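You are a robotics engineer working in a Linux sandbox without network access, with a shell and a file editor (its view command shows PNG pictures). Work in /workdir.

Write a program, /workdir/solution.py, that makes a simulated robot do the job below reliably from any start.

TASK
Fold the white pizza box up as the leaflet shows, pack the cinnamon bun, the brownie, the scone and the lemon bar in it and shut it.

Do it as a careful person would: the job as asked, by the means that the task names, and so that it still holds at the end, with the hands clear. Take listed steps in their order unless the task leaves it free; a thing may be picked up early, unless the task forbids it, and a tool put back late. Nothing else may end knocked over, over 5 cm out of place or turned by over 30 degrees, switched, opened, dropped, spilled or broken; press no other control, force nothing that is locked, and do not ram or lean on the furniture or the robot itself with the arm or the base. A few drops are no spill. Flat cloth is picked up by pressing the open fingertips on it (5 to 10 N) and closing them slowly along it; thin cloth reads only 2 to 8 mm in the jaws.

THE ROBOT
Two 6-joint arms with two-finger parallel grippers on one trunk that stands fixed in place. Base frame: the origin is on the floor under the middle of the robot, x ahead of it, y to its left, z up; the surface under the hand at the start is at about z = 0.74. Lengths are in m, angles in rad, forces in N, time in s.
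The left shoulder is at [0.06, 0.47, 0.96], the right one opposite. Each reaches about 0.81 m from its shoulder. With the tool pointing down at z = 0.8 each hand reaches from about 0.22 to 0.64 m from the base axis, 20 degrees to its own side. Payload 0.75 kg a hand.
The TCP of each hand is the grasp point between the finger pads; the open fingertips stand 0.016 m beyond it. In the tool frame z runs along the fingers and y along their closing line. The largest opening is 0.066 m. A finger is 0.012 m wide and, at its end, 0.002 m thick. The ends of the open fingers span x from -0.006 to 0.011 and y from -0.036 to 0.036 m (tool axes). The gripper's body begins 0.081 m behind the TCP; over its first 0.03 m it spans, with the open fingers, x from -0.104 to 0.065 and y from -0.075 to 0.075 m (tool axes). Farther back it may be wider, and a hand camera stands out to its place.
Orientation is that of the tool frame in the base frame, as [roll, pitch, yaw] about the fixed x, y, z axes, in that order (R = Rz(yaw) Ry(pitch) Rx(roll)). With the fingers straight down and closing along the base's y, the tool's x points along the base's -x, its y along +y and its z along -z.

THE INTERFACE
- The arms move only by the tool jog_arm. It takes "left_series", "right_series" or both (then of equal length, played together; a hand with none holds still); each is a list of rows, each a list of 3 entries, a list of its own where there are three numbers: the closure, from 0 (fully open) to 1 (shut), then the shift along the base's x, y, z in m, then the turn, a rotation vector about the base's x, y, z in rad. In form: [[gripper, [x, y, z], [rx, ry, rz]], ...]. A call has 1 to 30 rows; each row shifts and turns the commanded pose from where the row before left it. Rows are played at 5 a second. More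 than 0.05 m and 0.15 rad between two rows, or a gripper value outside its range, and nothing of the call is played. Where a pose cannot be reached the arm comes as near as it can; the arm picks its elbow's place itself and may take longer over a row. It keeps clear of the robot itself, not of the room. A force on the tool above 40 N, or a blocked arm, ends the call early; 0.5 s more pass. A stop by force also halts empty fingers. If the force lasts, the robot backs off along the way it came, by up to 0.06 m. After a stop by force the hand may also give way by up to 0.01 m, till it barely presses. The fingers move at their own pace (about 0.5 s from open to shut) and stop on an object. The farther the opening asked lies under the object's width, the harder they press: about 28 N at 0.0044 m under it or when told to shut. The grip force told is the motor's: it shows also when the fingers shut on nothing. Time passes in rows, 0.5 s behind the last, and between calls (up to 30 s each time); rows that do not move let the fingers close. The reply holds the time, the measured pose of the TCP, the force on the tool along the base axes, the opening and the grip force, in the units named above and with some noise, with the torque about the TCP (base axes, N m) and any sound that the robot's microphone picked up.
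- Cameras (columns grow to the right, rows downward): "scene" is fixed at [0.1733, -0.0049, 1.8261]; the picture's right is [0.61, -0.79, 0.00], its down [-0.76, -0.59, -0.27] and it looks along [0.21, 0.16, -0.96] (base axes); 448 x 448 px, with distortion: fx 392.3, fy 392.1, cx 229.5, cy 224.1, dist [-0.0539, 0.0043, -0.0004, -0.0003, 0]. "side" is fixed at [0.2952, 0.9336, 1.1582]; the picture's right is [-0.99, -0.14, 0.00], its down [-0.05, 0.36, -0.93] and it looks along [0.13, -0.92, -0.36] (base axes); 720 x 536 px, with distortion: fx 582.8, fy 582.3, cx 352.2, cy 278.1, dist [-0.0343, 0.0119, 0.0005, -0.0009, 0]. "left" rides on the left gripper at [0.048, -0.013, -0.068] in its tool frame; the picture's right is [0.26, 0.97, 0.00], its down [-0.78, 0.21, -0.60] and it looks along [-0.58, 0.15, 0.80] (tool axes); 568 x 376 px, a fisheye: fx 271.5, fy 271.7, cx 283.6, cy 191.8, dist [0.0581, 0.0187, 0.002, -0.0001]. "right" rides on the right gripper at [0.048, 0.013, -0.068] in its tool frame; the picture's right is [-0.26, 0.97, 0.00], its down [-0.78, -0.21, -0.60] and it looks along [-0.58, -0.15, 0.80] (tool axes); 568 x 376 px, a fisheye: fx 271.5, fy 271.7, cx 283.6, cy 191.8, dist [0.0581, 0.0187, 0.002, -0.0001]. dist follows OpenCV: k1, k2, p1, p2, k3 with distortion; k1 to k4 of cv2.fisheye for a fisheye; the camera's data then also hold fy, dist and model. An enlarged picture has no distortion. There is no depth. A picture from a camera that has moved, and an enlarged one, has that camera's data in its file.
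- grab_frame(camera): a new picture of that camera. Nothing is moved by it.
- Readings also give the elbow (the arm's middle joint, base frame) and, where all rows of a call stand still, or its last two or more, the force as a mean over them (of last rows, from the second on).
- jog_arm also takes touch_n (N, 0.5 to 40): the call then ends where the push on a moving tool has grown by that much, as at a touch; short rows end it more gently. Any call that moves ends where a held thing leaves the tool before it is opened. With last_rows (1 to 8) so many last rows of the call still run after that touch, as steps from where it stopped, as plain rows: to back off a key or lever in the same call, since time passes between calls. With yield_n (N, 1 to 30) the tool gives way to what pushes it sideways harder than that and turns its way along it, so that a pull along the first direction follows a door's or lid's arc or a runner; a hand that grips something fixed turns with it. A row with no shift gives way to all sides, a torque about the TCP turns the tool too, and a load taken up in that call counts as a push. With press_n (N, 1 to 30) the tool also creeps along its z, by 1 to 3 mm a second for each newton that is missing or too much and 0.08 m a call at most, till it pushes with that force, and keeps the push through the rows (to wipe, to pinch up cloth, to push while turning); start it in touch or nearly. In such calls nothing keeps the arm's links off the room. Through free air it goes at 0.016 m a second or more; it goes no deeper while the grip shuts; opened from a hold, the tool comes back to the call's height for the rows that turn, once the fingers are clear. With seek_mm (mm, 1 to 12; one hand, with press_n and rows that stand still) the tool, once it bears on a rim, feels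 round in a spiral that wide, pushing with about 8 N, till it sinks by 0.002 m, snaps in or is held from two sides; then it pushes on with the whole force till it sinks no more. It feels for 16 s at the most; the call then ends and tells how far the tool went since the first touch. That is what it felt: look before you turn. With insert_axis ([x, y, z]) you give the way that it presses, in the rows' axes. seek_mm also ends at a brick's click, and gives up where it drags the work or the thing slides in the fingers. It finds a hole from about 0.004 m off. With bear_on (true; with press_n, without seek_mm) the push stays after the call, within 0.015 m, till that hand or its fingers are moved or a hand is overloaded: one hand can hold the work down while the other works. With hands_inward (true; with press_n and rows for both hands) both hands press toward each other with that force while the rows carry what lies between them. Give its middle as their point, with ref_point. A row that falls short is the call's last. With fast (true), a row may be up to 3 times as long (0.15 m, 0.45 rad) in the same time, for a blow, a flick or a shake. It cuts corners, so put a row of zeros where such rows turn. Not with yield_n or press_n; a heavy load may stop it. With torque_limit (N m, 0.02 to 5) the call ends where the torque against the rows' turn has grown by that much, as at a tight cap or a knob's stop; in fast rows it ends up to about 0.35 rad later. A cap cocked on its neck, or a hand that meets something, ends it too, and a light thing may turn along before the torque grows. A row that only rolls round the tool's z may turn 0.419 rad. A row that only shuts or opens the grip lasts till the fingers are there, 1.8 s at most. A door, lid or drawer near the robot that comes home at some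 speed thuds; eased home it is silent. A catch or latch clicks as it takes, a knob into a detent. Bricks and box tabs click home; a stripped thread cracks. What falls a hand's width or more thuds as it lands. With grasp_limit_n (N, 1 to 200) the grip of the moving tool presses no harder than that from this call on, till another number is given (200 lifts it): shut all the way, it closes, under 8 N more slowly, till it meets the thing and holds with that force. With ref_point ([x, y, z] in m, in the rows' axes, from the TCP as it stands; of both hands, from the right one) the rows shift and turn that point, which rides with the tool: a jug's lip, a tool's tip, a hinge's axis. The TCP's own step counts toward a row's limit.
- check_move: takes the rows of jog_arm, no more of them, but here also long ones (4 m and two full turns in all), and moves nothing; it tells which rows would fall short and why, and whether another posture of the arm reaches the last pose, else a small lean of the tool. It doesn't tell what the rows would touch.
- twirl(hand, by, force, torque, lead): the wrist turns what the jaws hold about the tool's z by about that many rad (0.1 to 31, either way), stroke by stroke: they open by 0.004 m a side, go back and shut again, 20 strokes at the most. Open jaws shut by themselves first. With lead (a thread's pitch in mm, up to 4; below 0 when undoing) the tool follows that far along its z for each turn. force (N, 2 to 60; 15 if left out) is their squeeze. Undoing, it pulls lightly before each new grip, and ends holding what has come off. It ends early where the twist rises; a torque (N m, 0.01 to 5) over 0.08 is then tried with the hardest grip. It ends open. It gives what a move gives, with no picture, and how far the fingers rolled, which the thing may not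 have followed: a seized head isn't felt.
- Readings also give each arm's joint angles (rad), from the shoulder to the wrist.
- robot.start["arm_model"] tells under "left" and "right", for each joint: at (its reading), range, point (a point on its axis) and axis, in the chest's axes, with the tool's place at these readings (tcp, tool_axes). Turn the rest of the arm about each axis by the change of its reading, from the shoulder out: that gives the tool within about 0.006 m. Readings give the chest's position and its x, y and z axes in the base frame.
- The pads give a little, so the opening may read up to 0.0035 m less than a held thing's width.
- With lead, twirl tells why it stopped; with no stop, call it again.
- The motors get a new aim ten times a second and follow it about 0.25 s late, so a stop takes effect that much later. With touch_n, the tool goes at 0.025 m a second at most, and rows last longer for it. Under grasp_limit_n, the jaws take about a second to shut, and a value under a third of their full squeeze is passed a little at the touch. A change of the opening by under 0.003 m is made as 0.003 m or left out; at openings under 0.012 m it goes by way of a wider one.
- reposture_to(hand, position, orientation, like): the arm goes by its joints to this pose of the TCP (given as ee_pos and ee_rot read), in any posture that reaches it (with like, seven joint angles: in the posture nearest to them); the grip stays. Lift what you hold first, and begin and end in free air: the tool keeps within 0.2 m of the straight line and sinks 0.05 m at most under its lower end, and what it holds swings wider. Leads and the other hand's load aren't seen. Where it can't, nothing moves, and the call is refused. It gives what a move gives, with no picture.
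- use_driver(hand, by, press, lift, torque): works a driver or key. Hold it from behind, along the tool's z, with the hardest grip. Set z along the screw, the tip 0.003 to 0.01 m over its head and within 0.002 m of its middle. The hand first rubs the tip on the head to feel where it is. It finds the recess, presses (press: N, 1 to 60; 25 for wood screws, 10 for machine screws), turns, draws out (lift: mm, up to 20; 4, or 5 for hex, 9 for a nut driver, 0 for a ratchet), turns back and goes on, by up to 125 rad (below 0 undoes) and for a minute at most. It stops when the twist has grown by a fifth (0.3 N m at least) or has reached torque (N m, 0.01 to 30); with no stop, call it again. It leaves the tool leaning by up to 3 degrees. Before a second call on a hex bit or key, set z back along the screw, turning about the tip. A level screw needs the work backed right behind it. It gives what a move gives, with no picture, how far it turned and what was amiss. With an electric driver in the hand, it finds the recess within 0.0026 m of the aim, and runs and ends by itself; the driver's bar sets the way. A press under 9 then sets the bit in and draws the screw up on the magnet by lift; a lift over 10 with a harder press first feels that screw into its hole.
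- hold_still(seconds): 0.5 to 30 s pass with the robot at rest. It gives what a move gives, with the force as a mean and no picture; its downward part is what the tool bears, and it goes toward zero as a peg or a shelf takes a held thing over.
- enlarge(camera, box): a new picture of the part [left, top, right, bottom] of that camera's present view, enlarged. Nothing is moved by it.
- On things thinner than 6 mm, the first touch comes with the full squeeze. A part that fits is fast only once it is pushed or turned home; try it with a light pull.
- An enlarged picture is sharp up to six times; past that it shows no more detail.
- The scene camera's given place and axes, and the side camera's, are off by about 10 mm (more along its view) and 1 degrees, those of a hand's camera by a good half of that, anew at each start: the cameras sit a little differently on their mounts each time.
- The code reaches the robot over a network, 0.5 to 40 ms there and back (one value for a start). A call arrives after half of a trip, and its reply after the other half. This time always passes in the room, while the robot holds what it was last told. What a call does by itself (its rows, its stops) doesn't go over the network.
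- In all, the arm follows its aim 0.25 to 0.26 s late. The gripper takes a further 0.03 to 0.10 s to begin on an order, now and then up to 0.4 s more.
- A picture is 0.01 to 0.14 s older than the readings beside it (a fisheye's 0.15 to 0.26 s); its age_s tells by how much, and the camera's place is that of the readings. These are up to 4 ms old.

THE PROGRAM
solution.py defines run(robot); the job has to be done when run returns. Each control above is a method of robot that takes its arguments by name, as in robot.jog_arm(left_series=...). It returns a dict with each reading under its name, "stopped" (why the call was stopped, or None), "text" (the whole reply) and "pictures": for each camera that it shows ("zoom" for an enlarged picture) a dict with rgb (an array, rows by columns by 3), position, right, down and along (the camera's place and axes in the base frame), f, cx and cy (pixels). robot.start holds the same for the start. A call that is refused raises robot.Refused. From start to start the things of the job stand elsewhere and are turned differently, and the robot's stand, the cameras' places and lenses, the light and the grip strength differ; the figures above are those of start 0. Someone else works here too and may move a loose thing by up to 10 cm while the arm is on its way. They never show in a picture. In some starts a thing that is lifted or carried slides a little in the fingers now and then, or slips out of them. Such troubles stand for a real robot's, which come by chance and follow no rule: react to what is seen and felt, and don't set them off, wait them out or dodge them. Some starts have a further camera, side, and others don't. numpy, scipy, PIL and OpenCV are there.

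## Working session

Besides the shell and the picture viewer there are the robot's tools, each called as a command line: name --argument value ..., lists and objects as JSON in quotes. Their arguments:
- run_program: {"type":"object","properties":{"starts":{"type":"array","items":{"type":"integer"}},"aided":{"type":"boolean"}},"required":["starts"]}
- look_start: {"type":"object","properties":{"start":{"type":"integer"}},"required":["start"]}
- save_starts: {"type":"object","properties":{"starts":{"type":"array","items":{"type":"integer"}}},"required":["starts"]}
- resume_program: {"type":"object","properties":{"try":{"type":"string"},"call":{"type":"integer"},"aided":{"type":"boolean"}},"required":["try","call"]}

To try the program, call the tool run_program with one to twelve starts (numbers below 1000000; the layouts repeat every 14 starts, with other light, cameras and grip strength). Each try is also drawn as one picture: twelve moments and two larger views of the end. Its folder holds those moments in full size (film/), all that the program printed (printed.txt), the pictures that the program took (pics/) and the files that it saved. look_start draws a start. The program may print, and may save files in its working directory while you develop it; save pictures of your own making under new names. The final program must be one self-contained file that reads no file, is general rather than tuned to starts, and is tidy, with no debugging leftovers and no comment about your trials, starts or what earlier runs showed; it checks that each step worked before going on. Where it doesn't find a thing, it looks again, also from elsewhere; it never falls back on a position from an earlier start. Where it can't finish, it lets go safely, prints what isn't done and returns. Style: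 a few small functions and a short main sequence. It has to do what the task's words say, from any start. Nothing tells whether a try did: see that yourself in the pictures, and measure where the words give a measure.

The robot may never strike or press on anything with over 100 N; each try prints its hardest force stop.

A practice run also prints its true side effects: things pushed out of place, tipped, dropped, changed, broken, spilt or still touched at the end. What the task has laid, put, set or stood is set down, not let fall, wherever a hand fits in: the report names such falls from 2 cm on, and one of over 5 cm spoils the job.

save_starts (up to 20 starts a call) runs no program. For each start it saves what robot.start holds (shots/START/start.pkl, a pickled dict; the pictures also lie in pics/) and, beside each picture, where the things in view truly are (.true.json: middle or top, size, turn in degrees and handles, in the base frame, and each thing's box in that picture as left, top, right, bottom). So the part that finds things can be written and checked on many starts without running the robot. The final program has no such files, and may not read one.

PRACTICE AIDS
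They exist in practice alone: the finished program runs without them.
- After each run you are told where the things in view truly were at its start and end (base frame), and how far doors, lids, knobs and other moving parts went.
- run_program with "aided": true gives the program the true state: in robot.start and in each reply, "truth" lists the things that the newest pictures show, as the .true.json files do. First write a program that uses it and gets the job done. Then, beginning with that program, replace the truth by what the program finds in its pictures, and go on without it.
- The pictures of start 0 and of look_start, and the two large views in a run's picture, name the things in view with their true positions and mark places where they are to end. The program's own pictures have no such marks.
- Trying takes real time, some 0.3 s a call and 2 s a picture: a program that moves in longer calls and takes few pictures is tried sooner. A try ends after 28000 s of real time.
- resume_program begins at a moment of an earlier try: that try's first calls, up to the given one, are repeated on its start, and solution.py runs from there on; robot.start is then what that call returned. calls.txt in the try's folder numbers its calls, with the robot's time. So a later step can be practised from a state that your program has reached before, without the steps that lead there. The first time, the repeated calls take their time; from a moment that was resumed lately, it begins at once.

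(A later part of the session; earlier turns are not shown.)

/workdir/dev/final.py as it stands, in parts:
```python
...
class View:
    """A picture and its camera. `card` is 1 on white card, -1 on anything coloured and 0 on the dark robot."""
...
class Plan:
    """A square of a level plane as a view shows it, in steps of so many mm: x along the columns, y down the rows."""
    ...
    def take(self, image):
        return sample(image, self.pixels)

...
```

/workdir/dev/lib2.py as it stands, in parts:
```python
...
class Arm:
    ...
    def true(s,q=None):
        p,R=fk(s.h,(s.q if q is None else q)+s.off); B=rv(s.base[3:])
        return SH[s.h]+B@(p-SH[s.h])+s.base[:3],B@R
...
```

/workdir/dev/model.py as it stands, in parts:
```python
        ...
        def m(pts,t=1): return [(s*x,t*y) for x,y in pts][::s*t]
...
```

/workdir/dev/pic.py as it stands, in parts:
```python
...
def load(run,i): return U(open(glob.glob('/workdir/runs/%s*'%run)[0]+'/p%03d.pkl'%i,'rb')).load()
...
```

```bash
cd /workdir && python3 dev/feas.py "[[12],[13,14,15],[16,17],[18]]" "range(360,441,10)" "range(-140,1,20)" "range(-30,13,6)"; python3 dev/feas.py "[[19,20,21,22],[23]]" "range(360,441,10)" "range(-100,61,20)" "range(-30,13,6)"
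```

```text
[12] raise the back wall yaws [-30, -24, -18, -12, -6, 0, 6, 12] x [360, 370, 380, 390, 400, 410, 420, 430, 440]
 -140 PPPPPPPPP PPPPPPPLL PPPPLLLLL .LLLLLLLL .LLLLLLLL .LLLLLLLL .LLLLLLLL LLLLLLLLL
 -120 PPPPPPPPP PPPPPPPLL PPPPLLLLL .....LLLL .....LLLL .....LLLL .....LLLL ....LLLLL
 -100 PPPPPPPPP PPPPPPPLL PPPP...LL ........L ........L ........L ........L ........L
  -80 PPPPPPPPP PPPPPPP.. PPPP..... ......... ......... ......... ......... .........
  -60 PPPPPPPPP PPPPPPP.. PPPP..... ......... ......... ......... ......... .........
  -40 PPPPPPPPP PPPPPPP.. PPPP..... ......... ......... ......... ......... .........
  -20 PPPPPPPPP PPPPPPP.. PPPP..... ......... ......... ......... ......... .........
    0 wPPPPPPPP PPPPPPP.. PPPP..... ......... ......... ......... ......... .........
[13, 14, 15] turn the far wing in yaws [-30, -24, -18, -12, -6, 0, 6, 12] x [360, 370, 380, 390, 400, 410, 420, 430, 440]
 -140 PPPPPPLLL PPPLLLLLL ..LLLLLLL ..LLLLLLL ..LLLLLLL ..LLLLLRR ..LRRRRRR RRRRRRRRR
 -120 PPPPPPLLL PPP.LLLLL .....LLLL .....LLLL ......LLL ......LRR ...RRRRRR RRRRRRRRR
 -100 PPPPPPLLL PPP....LL ........L ........L ......... .......RR ...RRRRRR RRRRRRRRR
  -80 PPPPPP... PPP...... ......... ......... ......... ......RRR ...RRRRRR RRRRRRRRR
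  -60 PPPPPP... PPP...... ......... ......... ......... ......RRR ..RRRRRRR RRRRRRRRR
  -40 PPPPPP... PPP...... ......... ......... ......... ......RRR ..RRRRRRR RRRRRRRRR
  -20 PPPPPPwww PPP...... ......... ......... ........w .....RRRR .RRRRRRRR RRRRRRRRR
    0 wwwwwwwww PPP...www ........w ........w .......ww .....RRRR .RRRRRRRR RRRRRRRRR
[16, 17] crease the far wing yaws [-30, -24, -18, -12, -6, 0, 6, 12] x [360, 370, 380, 390, 400, 410, 420, 430, 440]
 -140 PPPPLLLLL PPLLLLLLL ..LLLLLLL ..LLLLLLL ..LLLLLLL ssLLLLLLL ssLLLLLLL sLLLLLLLL
 -120 PPPPLLLLL PP..LLLLL .....LLLL .....LLLL ......LLL ......LLL sss...LLL sss..LLLL
 -100 PPPP..LLL PP.....LL ........L ........L ......... ......... ......... s.....sss
  -80 PPPP..... PP....... ......... ......... ......... ......... ......... ......sss
  -60 PPPP..... PP....... ......... ......... ......... ......... ......... .......ss
  -40 PPPP..... PP....... ......... ......... ......... ......... ......... .........
  -20 PPPP..... PP....... ......... ......... ......... ......... ......... .........
    0 PPPP..... PP....... ......... ......... ......... ......... ......... .........
[18] stand the lid up yaws [-30, -24, -18, -12, -6, 0, 6, 12] x [360, 370, 380, 390, 400, 410, 420, 430, 440]
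 -140 PPPPPPPPP PPPPPPPPP PPPPPLLLL .LLLLLLLL .LLLLLLLL .LLLLLLLL .LLLLLLLL LLLLLLLLL
 -120 PPPPPPPPP PPPPPPPPP PPPPPLLLL .....LLLL .....LLLL .....LLLL .....LLLL ....LLLLL
 -100 PPPPPPPPP PPPPPPPPP PPPPP..LL ........L ........L ........L ........L ........L
  -80 PPPPPPPPP PPPPPPPPP PPPPP.... ......... ......... ......... ......... .........
  -60 PPPPPPPPP PPPPPPPPP PPPPP.... ......... ......... ......... ......... .........
  -40 PPPPPPPPP PPPPPPPPP PPPPP.... ......... ......... ......... ......... .........
  -20 PPPPPPPPP PPPPPPPPP PPPPP.... ......... ......... ......... ......... .........
    0 wPPPPPPPP PPPPPPPPP PPPPP.... ......... ......... ......... ......... .........
[19, 20, 21, 22] pack the cinnamon bun yaws [-30, -24, -18, -12, -6, 0, 6, 12] x [360, 370, 380, 390, 400, 410, 420, 430, 440]
 -100 LLLLLLLLL LLLLLLLLL LLLLLLLLL LLLLLLLLL LLLLLLLLL LLLLLLLLL LLLLLLLLL LLLLLLLLL
  -80 LLLLLLLLL LLLLLLLLL LLLLLLLLL LLLLLLLLL LLLLLLLLL LLLLLLLLL LLLLLLLLL LLLLLLLLL
  -60 LLLLLLLLL LLLLLLLLL LLLLLLLLL LLLLLLLLL LLLLLLLLL LLLLLLLLL LLLLLLLLL LLLLLLLLL
  -40 LLLLLLLLL LLLLLLLLL LLLLLLLLL LLLLLLLLL LLLLLLLLL LLLLLLLLL LLLLLLLLL LLLLLLLLL
  -20 LLLLLLLLL LLLLLLLLL LLLLLLLLL LLLLLLLLL .LLLLLLLL .LLLLLLLL ..LLLLLLL ..LLLLLLL
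    0 .LLLLLLLL ..LLLLLLL ..LLLLLLL ...LLLLLL ...LLLLLL ....LLLLL ....LLLLL .....LLLL
   20 ....LLLLL ....LLLLL .....LLLL .....LLLL ......LLL ......LLL .......LL .......LL
   40 ......LLL .......LL .......LL .......LL ........L ........L ......... .........
   60 ........L ......... ......... ......... ......... ......... ......... .........
[23] shut the lid yaws [-30, -24, -18, -12, -6, 0, 6, 12] x [360, 370, 380, 390, 400, 410, 420, 430, 440]
 -100 PPPPPLLLL PP...LLLL .......LL ........L ......... ......... ......... .........
  -80 PPPPPLLLL PP.....LL ......... ......... ......... ......... ......... .........
  -60 PPPPP..LL PP....... ......... ......... ......... ......... ......... .........
  -40 PPPPP...L PP....... ......... ......... ......... ......... ......... .........
  -20 PPPPP.... PP....... ......... ......... ......... ......... ......... .........
    0 PPPPPs... PP....... ......... ......... ......... ......... ......... .........
   20 wwPPPsss. PP....... ......... ......... ......... ......... ......... .........
   40 wwwPPssss PP....... ......... ......... ......... ........R .......RR .......RR
   60 wwwwwsssR PPs....RR .......RR .......RR ......RRR ......RRR .....RRRR ....RRRRR
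```

```bash
cd /workdir && cat dev/clear.py | cut -c1-220; python3 - <<'E'
import json,pickle,numpy as np
for n in (8,9,10,12,1):
    T={t['name']:t for t in json.load(open(f'/workdir/shots/{n}/pics/000_scene.true.json'))}
    s=pickle.load(open(f'/workdir/shots/{n}/start.pkl','rb'))
    print(n,s['pictures']['scene']['position'],list(s['pictures']),[(k,np.round(np.array(T[k]['centre'][:2])*1000),T[k].get('yaw')) for k in T if 'pizza' not in k])
E
python3 -c "
import cv2,numpy as np,sys,pickle
sys.path.append('/workdir/dev'); import final as S
s=pickle.load(open('/workdir/shots/12/start.pkl','rb')); p=S.Plan(S.View(s['pictures']['scene']),[450,0,740],700,4)
im=np.clip(p.take(p.view.rgb)[...,::-1],0,255).astype('u1'); im=np.ascontiguousarray(im.transpose(1,0,2)[::-1,::-1][40:290]); cv2.imwrite('tmp/m.png',cv2.resize(im,None,fx=1.8,fy=1.8))"
```

```text
"""clearance checks and drawings (development only)"""
import numpy as np, cv2
from scipy.spatial import cKDTree
from model import *
def _box(x0,x1,y0,y1,z0,z1,st=0.006):
    g=[np.linspace(a,b,max(2,int((b-a)/st)+2)) for a,b in ((x0,x1),(y0,y1),(z0,z1))]
    P=np.stack(np.meshgrid(*g,indexing='ij'),-1).reshape(-1,3)
    e=np.zeros(len(P),bool)
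    for k in range(3): e|=(P[:,k]==g[k][0])|(P[:,k]==g[k][-1])
    return P[e]
BODY={'rail':_box(-.02,.03,-.075,.075,-.111,-.078),'house':_box(-.028,.028,-.03,.03,-.2,-.111),'d405':np.r_[_box(-.118,-.065,-.022,.022,-.155,-.098),_box(-.07,-.02,-.015,.015,-.14,-.11)]}
def _finger():
    P=[]
    zs=[-.078,-.055,-.035,.016]
    for z in np.linspace(-.078,.016,24):
        x0,x1,y0,y1=[np.interp(z,zs,v) for v in ([-.036,-.030,-.022,-.0025],[.03,.033,.026,.0095],[.007,.007,.005,0],[.028,.028,.023,.0015])]
        P+=[[x,y,z] for x in np.linspace(x0,x1,6) for y in (y0,y1)]+[[x,(y0+y1)/2,z] for x in (x0,x1)]
    return np.array(P)
FING=_finger()
def parts(h,p,R,op,q=None):
    s=0.013*(1 if h=='right' else -1)
    D=dict(BODY,fish=_box(.03,.065,s-.014,s+.014,-.095,-.06))
    D['f+']=FING+[0,op/2,0]; D['f-']=(FING+[0,op/2,0])*[1,-1,1]
    D={k:v@R.T+p for k,v in D.items()}
    if q is not None:
        _,_,P,_=chain(h,q); e,w=P[2],P[3]; a=unit(w-e); u=unit(np.cross(a,[0.1,0.2,1])); v=np.cross(a,u)
        D['fore']=np.array([e+t*(w-e)+0.033*(np.cos(k)*u+np.sin(k)*v) for t in np.linspace(0,1.08,30) for k in np.arange(12)*0.524])
    return D
def handhand(A,B):
    best=(9,'')
    for a,P in A.items():
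        t=cKDTree(P)
        for b,Q in B.items(): best=min(best,(t.query(Q)[0].min(),a+'/'+b))
    return best
def static(A):
    best=(9,'')
    for a,P in A.items():
        if a[0]=='f' and a[1] in '+-': d=9
        else: d=P[:,2].min()-TABLE
        best=min(best,(d,a+'/table'))
        dx,dz=P[:,0]-0.2,P[:,2]-0.833
        best=min(best,(np.where((dx<0)&(dz<0),np.maximum(dx,dz),np.hypot(np.maximum(dx,0),np.maximum(dz,0))).min(),a+'/platform'))
    return best
def tobox(P,box): return (P-box.world([0,0,0]))@box.axes()*1000
def topanels(A,fr,ang,thr=8):
    out=[]
    for n,(R,t) in frames(ang).items():
        poly=np.array(PANELS[n][3],'f4')
        for a,P in A.items():
            L=(tobox(P,fr)-t)@R; dz=np.abs(L[:,2]-1.5)-1.5
            k=(dz<thr)&(L[:,:2]>poly.min(0)-thr).all(1)&(L[:,:2]<poly.max(0)+thr).all(1)
            if not k.any(): continue
            dp=np.array([-cv2.pointPolygonTest(poly,(float(x),float(y)),True) for x,y in L[k,:2]])
            d=np.hypot(np.maximum(dp,0),np.maximum(dz[k],0)).min()
            if d<thr: out.append((round(d),a+'/'+n))
    return sorted(out)
def draw(hands,fr,ang,title='',k=0.8,size=(400,300)):
    ims=[]
    for ax,org in (((1,0),(0.58,0.5)),((1,2),(0.58,0.92)),((0,2),(0.5,0.92))):
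        im=np.full((size[1],size[0],3),255,'u1')
        sg=np.array([1,1 if ax[1]==0 else -1])
        f=lambda P:(P[:,ax]*sg*k+np.array(org)*size).astype('i4')
        for h,A in hands.items():
            for P in A.values(): cv2.polylines(im,[cv2.convexHull(f(tobox(P,fr)))],True,(200,60,0) if h=='left' else (0,0,200))
        for P in polys(ang).values(): cv2.polylines(im,[f(P)],True,(0,130,0))
        cv2.rectangle(im,(0,0),size,(0,0,0)); ims.append(im)
    cv2.putText(ims[0],title,(3,14),0,0.45,(0,0,0))
    return np.hstack(ims)Traceback (most recent call last):
  File "<stdin>", line 3, in <module>
TypeError: string indices must be integers, not 'str'
```

View /workdir/tmp/m.png

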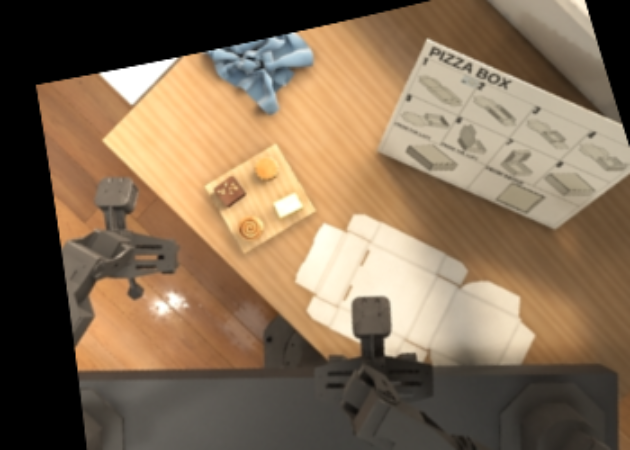

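```bash
cd /workdir && wc -l src/*.py && cat src/a_base.py src/b_box.py
```

```text
   64 src/a_base.py
  108 src/b_box.py
  210 src/c_vision.py
  240 src/d_arms.py
  188 src/e_bot.py
  430 src/f_steps.py
  153 src/g_end.py
 1393 total
"""Fold the pizza box, pack the four pastries and shut the lid.

Lengths are in mm and forces in N. Angles are in degrees, except joint angles and rotation vectors.
In the box's own frame X runs across the tray, Y towards its front wall and Z up from the table.
"""
import copy
import re
from dataclasses import dataclass, field, replace

import cv2
import numpy as np
from scipy.optimize import differential_evolution, least_squares
from scipy.spatial.transform import Rotation

TABLE = 740.0
BOARD = 10.0
X, Y, Z = np.eye(3)


class Failed(Exception):
    """A step did not work and trying again did not help."""


def sin(degrees):
    return np.sin(np.radians(degrees))


def cos(degrees):
    return np.cos(np.radians(degrees))


def unit(vector):
    return np.asarray(vector, float) / np.linalg.norm(vector)


def wrap(angle, period=360):
    return (angle + period / 2) % period - period / 2


def turn(vector):
    """The matrix of a rotation vector."""
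    return cv2.Rodrigues(np.asarray(vector, float))[0]


def turn_vector(matrix):
    return Rotation.from_matrix(matrix).as_rotvec()


def yawed(degrees):
    return turn(np.radians(degrees) * Z)


def tool_axes(along, closing):
    """The tool frame with these directions of the fingers and of their closing line."""
    along = unit(along)
    closing = unit(closing - along * np.dot(closing, along))
    return np.c_[np.cross(closing, along), closing, along]


def leaning(x, y, closing=X):
    """Fingers down, but with their tips ahead towards X and Y by these angles."""
    return tool_axes([sin(x) / cos(x), sin(y) / cos(y), -1], closing)


# ---------------------------------------------------------------- the box

CARD = 3.0
NEAR, FAR = -1, 1
FRONT, BACK = 1, -1


def named(kind, side, end=None):
    return ' '.join([{NEAR: 'near', FAR: 'far'}[side]] + ([{FRONT: 'front', BACK: 'back'}[end]] if end else []) + [kind])


def blank_panels():
    """Each panel of the flat blank: its parent, its hinge's offset, its outward direction and its outline."""
    def mirrored(*half):
        return np.array([*half, *[(-x, y) for x, y in half[::-1]]])

    panels = {
        'floor': (None, 0, Y, mirrored((76.6, 81.6), (76.6, -81.6))),
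        'front': ('floor', 81.6, Y, mirrored((78.1, 132.6), (78.1, 81.6))),
        'rim': ('front', 132.6, Y, mirrored((73.7, 139.4), (73.7, 132.6))),
        'inner': ('rim', 139.4, Y, mirrored((24, 187.9), (27, 190.9), (57, 190.9), (60, 187.9), (70.9, 187.9),
                                            (73.7, 139.4))),
        'back': ('floor', 81.6, -Y, mirrored((76.6, -81.6), (76.6, -132.4))),
        'lid': ('back', 132.4, -Y, mirrored((72.4, -132.4), (72.4, -285))),
        'flap': ('lid', 285, -Y, mirrored((67.7, -285), (55.5, -329.4)))}
    wall = np.array([(76.6, 78.2), (127.6, 78.2), (127.6, -78.2), (76.6, -78.2)])
    ear = np.array([(79.7, 137.5), (115.6, 137.5), (125.7, 117.3), (125.7, 78.2), (79.7, 78.2)])
    wing = np.array([(72.4, -139.3), (80, -141.1), (88.5, -146.4), (96, -154.5), (105.5, -168.3), (115.1, -186.6),
                     (115.1, -263.3), (72.4, -280.1)])[::-1]
    for side in (NEAR, FAR):
        panels[named('side', side)] = ('floor', 76.6, side * X, (wall * (side, 1))[::side])
        panels[named('wing', side)] = ('lid', 72.2, side * X, (wing * (side, 1))[::-side])
        for end in (FRONT, BACK):
            panels[named('ear', side, end)] = (named('side', side), 78.2, end * Y, (ear * (side, end))[::side * end])
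    return panels


PANELS = blank_panels()


def on_blank(point):
    return any(cv2.pointPolygonTest(outline.astype('f4'), tuple(point), False) >= 0 for *_, outline in PANELS.values())


def edges_of(outline):
    """Start, run and outward normal of each edge of an outline."""
    run = np.roll(outline, -1, 0) - outline
    return outline, run, run[:, ::-1] * (-1, 1) / np.linalg.norm(run, axis=1)[:, None]


def blank_border():
    """Points along the upper edge of the flat blank's border, and their outward normals."""
    points, normals = [], []
    for *_, outline in PANELS.values():
        for start, run, normal in zip(*edges_of(outline)):
            length = np.linalg.norm(run)
            for point in [start + run * u / length for u in np.arange(3, length - 2, 4)]:
                if not any(on_blank(point + gap * normal) for gap in (1, 4, 8)):
                    points.append([*point, CARD])
                    normals.append([*normal, 0])
    return np.array(points), np.array(normals)


BORDER, BORDER_NORMALS = blank_border()
CUT_EDGES = {name: [k for k, (start, run, normal) in enumerate(zip(*edges_of(outline)))
                    if not on_blank(start + run / 2 + 0.8 * normal)] for name, (*_, outline) in PANELS.items()}


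class Box:
    """Where the box stands (x, y, yaw), how far it is tipped over its front edge and how its creases are bent."""

    def __init__(self, pose):
        self.pose = np.array(pose, float)
        self.tip = 0.0
        self.angle = dict.fromkeys(PANELS, 0.0)

    def altered(self, pose=None, **angles):
        other = Box(self.pose if pose is None else pose)
        other.tip = angles.pop('tip', self.tip)
        other.angle = {**self.angle, **angles}
        return other

    def axes(self):
        return yawed(self.pose[2]) @ turn(-np.radians(self.tip) * X)

    def world(self, points):
        edge = 83 * Y
        return (np.asarray(points) - edge) @ self.axes().T + yawed(self.pose[2]) @ edge + [*self.pose[:2], TABLE]

    def local(self, points):
        return (points - self.world([0, 0, 0])) @ self.axes()

    def frames(self):
        """For each panel, the rotation and shift that take the flat blank's points into the box's frame."""
        frames = {'floor': (np.eye(3), np.zeros(3))}
        for name, (parent, offset, out, _) in PANELS.items():
            if parent:
                hinge = offset * out + CARD / 2 * Z
                bend = turn(np.radians(self.angle[name]) * np.array([out[1], -out[0], 0]))
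                rotation, shift = frames[parent]
                frames[name] = rotation @ bend, rotation @ (hinge - bend @ hinge) + shift
        return frames

    def on(self, panel, point):
        rotation, shift = self.frames()[panel]
        return rotation @ point + shift
```

```bash
cd /workdir && cat src/c_vision.py
```

```text
# ---------------------------------------------------------------- vision

def blurred(image, sigma):
    return cv2.GaussianBlur(image.astype('f4'), (0, 0), sigma)


def sample(image, pixels):
    pixels = np.clip(pixels, -1e4, 1e4).astype('f4')
    return cv2.remap(image, pixels[..., 0], pixels[..., 1], cv2.INTER_LINEAR)


class View:
    """A picture and its camera. `card` is 1 on white card, -1 on anything coloured and 0 on the dark robot."""

    def __init__(self, picture):
        self.lens = picture
        self.eye = 1000 * np.array(picture['position'])
        self.axes = Rotation.from_matrix(np.c_[picture['right'], picture['down'], picture['along']]).as_matrix()
        self.rgb = blurred(picture['rgb'], 0.7) + 6
        blue = self.rgb[..., 2]
        warmth = np.log(self.rgb[..., 0] / blue)
        white = np.percentile(warmth[blue > np.percentile(blue, 93)], 60)
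        wood = (warmth > white + 0.3) & (warmth < white + 0.85)
        wood |= not wood.any()
        self.warmth = warmth - np.median(warmth[wood])
        card = np.clip(np.minimum(-0.24 - self.warmth, self.warmth + 0.95) / 0.1, -1, 1)
        self.card = np.minimum(card, np.clip((blue / np.median(blue[wood]) - 1.0) / 0.25, 0, 1))

    def project(self, points, error=np.zeros(6)):
        x, y, z = np.moveaxis((points - self.eye - error[:3]) @ turn(error[3:]) @ self.axes, -1, 0)
        lens, k, off = self.lens, self.lens.get('dist'), np.hypot(x, y) + 1e-9
        if lens.get('model') == 'fisheye':
            angle = np.arctan2(off, z)
            radius = angle * np.polyval([k[3], k[2], k[1], k[0], 1], np.minimum(angle, 1.3) ** 2)
        else:
            radius = off / np.maximum(z, 1)
            if k is not None:
                radius = radius * np.polyval([k[1], k[0], 1], np.minimum(radius, 1) ** 2)
        return np.stack([lens['cx'] + lens['f'] * radius * x / off,
                         lens['cy'] + lens.get('fy', lens['f']) * radius * y / off], -1)

    def border_in_picture(self, points, outward, reach):
        """Where the card really ends near these border points: pixels, normals and which of them were found."""
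        pixels = self.project(points)
        normals = (self.project(points + np.cross(outward, Z)) - pixels)[:, ::-1] * (1, -1)
        normals *= np.sign(np.sum(normals * (self.project(points + outward) - pixels), 1))[:, None]
        normals /= np.linalg.norm(normals, axis=1)[:, None] + 1e-9
        steps = np.arange(-reach - 3, reach + 3.1, 0.5)
        line = pixels[:, None] + steps[:, None] * normals[:, None]
        card, blue = sample(self.card, line), sample(self.rgb[..., 2], line)
        steps, drop = steps[6:-6], blue[:, 5:-7] - blue[:, 7:-5]
        strength = drop * (card[:, :-12] > 0.5) * (card[:, 12:] < -0.5) * np.exp(-0.5 * (steps / reach) ** 2)
        rows, best = np.arange(len(points)), np.clip(strength.argmax(1), 1, len(steps) - 2)
        before, peak, after = (drop[rows, best + k] for k in (-1, 0, 1))
        offset = steps[best] + np.clip(0.25 * (before - after) / (before - 2 * peak + after - 1e-6), -0.5, 0.5)
        return pixels + offset[:, None] * normals, normals, strength[rows, best] > 3

    def align(self, box, reaches):
        """Correct the camera's place by the flat blank's border. Tells whether enough of that fits."""
        points, outward = box.world(BORDER), BORDER_NORMALS @ box.axes().T
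        for reach in reaches:
            pixels, normals, found = self.border_in_picture(points, outward, reach)

            def misfit(error):
                across = np.sum((self.project(points[found], error) - pixels[found]) * normals[found], 1)
                return np.r_[across, error[:3] * 0.02, error[3:] * 10]

            fit = least_squares(misfit, np.zeros(6), loss='cauchy', f_scale=reach / 6, x_scale=[200] * 3 + [1] * 3, max_nfev=20)
            self.eye, self.axes = self.eye + fit.x[:3], turn(fit.x[3:]) @ self.axes
        fitting = outward[found][np.abs(fit.fun[:-6]) < 1]
        self.quality = len(fitting), found.sum(), np.linalg.eigvalsh(fitting.T @ fitting)[1], np.median(np.abs(fit.fun[:-6]))
        return len(fitting) > max(60, 0.8 * found.sum()) and np.linalg.eigvalsh(fitting.T @ fitting)[1] > 12


class Plan:
    """A square of a level plane as a view shows it, in steps of so many mm: x along the columns, y down the rows."""

    def __init__(self, view, centre, half, step):
        self.view, self.step = view, step
        self.corner = np.array(centre, float) - [half, half, 0]
        y, x = np.mgrid[0:2 * half:step, 0:2 * half:step]
        self.points = self.corner + np.stack([x, y, 0 * x], -1)
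        self.pixels = view.project(self.points)
        self.card = self.take(view.card)

    def take(self, image):
        return sample(image, self.pixels)

    def project(self, points):
        eye = self.view.eye
        rays = points - eye
        return (eye - self.corner + rays * (self.corner[2] - eye[2]) / np.minimum(rays[:, 2:], -5))[:, :2] / self.step

    def draw(self, box):
        """The box's white faces and, in black, its cut edges."""
        image = np.zeros(self.card.shape, 'u1')
        axes, origin, layers = box.axes(), box.world([0, 0, 0]), []
        for name, (rotation, shift) in box.frames().items():
            rotation = axes @ rotation
            under = PANELS[name][3] @ rotation[:, :2].T + axes @ shift + origin
            faces = np.array([under, under + CARD * rotation[:, 2]])
            layers.append((under[:, 2].mean(), name, faces, int(rotation[:, 2] @ (self.view.eye - under[0]) > 0)))
        for _, name, faces, seen in sorted(layers, key=lambda layer: layer[0]):
            faces = np.round(16 * self.project(faces.reshape(-1, 3))).astype('i4').reshape(2, -1, 2)
            strips = np.stack([faces[0], np.roll(faces[0], -1, 0), np.roll(faces[1], -1, 0), faces[1]], 1)
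            for k, strip in enumerate(strips):
                cv2.fillConvexPoly(image, strip, 0 if k in CUT_EDGES[name] else 1, cv2.LINE_8, 4)
            cv2.fillPoly(image, [faces[seen]], 1, cv2.LINE_8, 4)
        return image

    def support(self, box):
        """The area of card that the box explains, less what it wrongly covers."""
        return float(np.vdot(self.draw(box).astype('f4'), self.card)) * self.step ** 2

    def mismatch(self, box):
        """The share of the box's outline along which the picture contradicts it."""
        drawn = blurred(cv2.morphologyEx(self.draw(box), cv2.MORPH_CLOSE, np.ones((7, 7), 'u1')), 4 / self.step)
        band = (np.abs(drawn - 0.5) > 0.15) & (np.abs(drawn - 0.5) < 0.45)
        agreement = (np.sign(drawn - 0.5) * self.card)[band]
        return (np.sum(agreement < -0.5) + 30) / (np.sum(np.abs(agreement) > 0.5) + 30)


def search_box(view, box, half, yaws):
    """The box moved to where its outline fits best, within so many mm and among these yaws."""
    plan = Plan(view, [*box.pose[:2], TABLE], half + 400, 5)
    matches = []
    for yaw in yaws:
        drawn = plan.draw(box.altered([*box.pose[:2], yaw])).astype('f4')
        pattern = drawn - 0.8 * cv2.dilate(drawn, np.ones((9, 9), 'u1'))
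        margin = half // 5
        _, score, _, spot = cv2.minMaxLoc(cv2.matchTemplate(plan.card, pattern[margin:-margin, margin:-margin], cv2.TM_CCORR))
        matches.append((score, *(box.pose[:2] + 5 * (np.array(spot) - margin)), yaw))
    return box.altered(max(matches)[1:])


def fit_box(plan, box, ranges, slack=20):
    """Fit the box's pose, and the creases that have a range given, to the plan. What is hidden stays as expected."""
    expected = np.r_[box.pose, [np.clip(box.angle[name], low + 1, high - 1) for name, (low, high) in ranges.items()]]
    bounds = [(value - room, value + room) for value, room in zip(box.pose, (slack, slack, slack / 2))]

    def model(values):
        return box.altered(values[:3], **dict(zip(ranges, values[3:])))

    def cost(values):
        return np.abs(values - expected).sum() - plan.support(model(values))

    best = differential_evolution(cost, bounds + list(ranges.values()), x0=expected, popsize=7, maxiter=40,
                                  mutation=(0.4, 0.9), tol=0, atol=4, seed=0, polish=False).x
    for k, (low, high) in enumerate(ranges.values(), 3):
        best = min([best] + [np.r_[best[:k], angle, best[k + 1:]] for angle in np.arange(low, high, 1.5)], key=cost)
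    return model(best)


@dataclass
class Pastry:
    """`seen` is the height of the outline that shows, `period` the turn after which it looks the same,
    `sure` the least score at which it counts as found and `spot` its place in the tray."""
    name: str
    length: float
    width: float
    seen: float
    period: float
    sure: float
    spot: tuple


PASTRIES = [Pastry('cinnamon bun', 54, 54, 8, 0, 0.62, (-26, -42)), Pastry('lemon bar', 56, 38, 17, 180, 0.51, (35, -42)),
            Pastry('brownie', 48, 48, 12, 90, 0.6, (-30, 25)), Pastry('scone', 49, 49, 23, 0, 0.75, (30, 25))]


def pastry_patterns(pastry, yaw, step):
    """What the pastry's top looks like: on wood and, for the white lemon bar, on card too."""
    reach = int((pastry.length / 2 + 8) / step)
    y, x = step * np.mgrid[-reach:reach + 1, -reach:reach + 1]
    along, across = x * cos(yaw) + y * sin(yaw), y * cos(yaw) - x * sin(yaw)
    outside = (np.maximum(abs(along) - pastry.length / 2, abs(across) - pastry.width / 2) if pastry.period
               else np.hypot(x, y) - pastry.width / 2 + 2 * (pastry.name == 'scone'))
    top, icing = (np.clip(0.5 - (outside + inset) / step, 0, 1).astype('f4') for inset in (0, 2.5))
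    return [top - 2 * icing, top - icing] if pastry.name == 'lemon bar' else [top]


def find_pastry(view, pastry, centre, half, foot, step=1.5, taken=()):
    """How well the pastry fits (up to 1), its foot's middle and its yaw, if it stands `foot` above the table."""
    plan = Plan(view, [*centre[:2], TABLE + foot + pastry.seen], half + 40, step)
    red, green, blue = np.moveaxis(np.log(np.maximum(plan.take(view.rgb), 6)), -1, 0)
    yellow = cv2.medianBlur(green - blue, 3)
    cocoa = cv2.morphologyEx(blurred(red - green - 0.6 * yellow, 1), cv2.MORPH_CLOSE, np.ones((5, 5), 'u1'))
    grain = blurred(np.abs(blurred(green, 1 / step) - blurred(green, 3 / step)), 6 / step)
    rimmed = (cv2.dilate(yellow, np.ones((int(50 / step),) * 2, 'u1')) - blurred(yellow, 7 / step)) / 0.3

    def stands_out(image):
        return (blurred(image, 7 / step) - blurred(image, 35 / step)) / 0.08

    image, likeness = {'cinnamon bun': (yellow, np.minimum(stands_out(yellow), grain / 0.015 - 1)),
                       'scone': (yellow, np.minimum(stands_out(yellow), 2 - grain / 0.015)),
                       'brownie': (cocoa, stands_out(cocoa) * 1.5),
                       'lemon bar': (np.minimum(yellow, np.median(yellow) + 0.4), rimmed)}[pastry.name]
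    for other in taken:
        likeness[np.linalg.norm(plan.points - other, axis=-1) < 42] = 0
    matches = []
    for yaw in np.arange(0, pastry.period or 1, 5):
        for pattern in pastry_patterns(pastry, yaw, step):
            edge = len(pattern) // 2
            scores = cv2.matchTemplate(image, pattern, cv2.TM_CCOEFF_NORMED) * np.clip(likeness, 0, 1)[edge:-edge, edge:-edge]
            _, score, _, (column, row) = cv2.minMaxLoc(scores)
            matches.append((score, *plan.points[row + edge, column + edge, :2], yaw))
    score, x, y, yaw = max(matches)
    return score, np.array([x, y, TABLE + foot]), yaw
```

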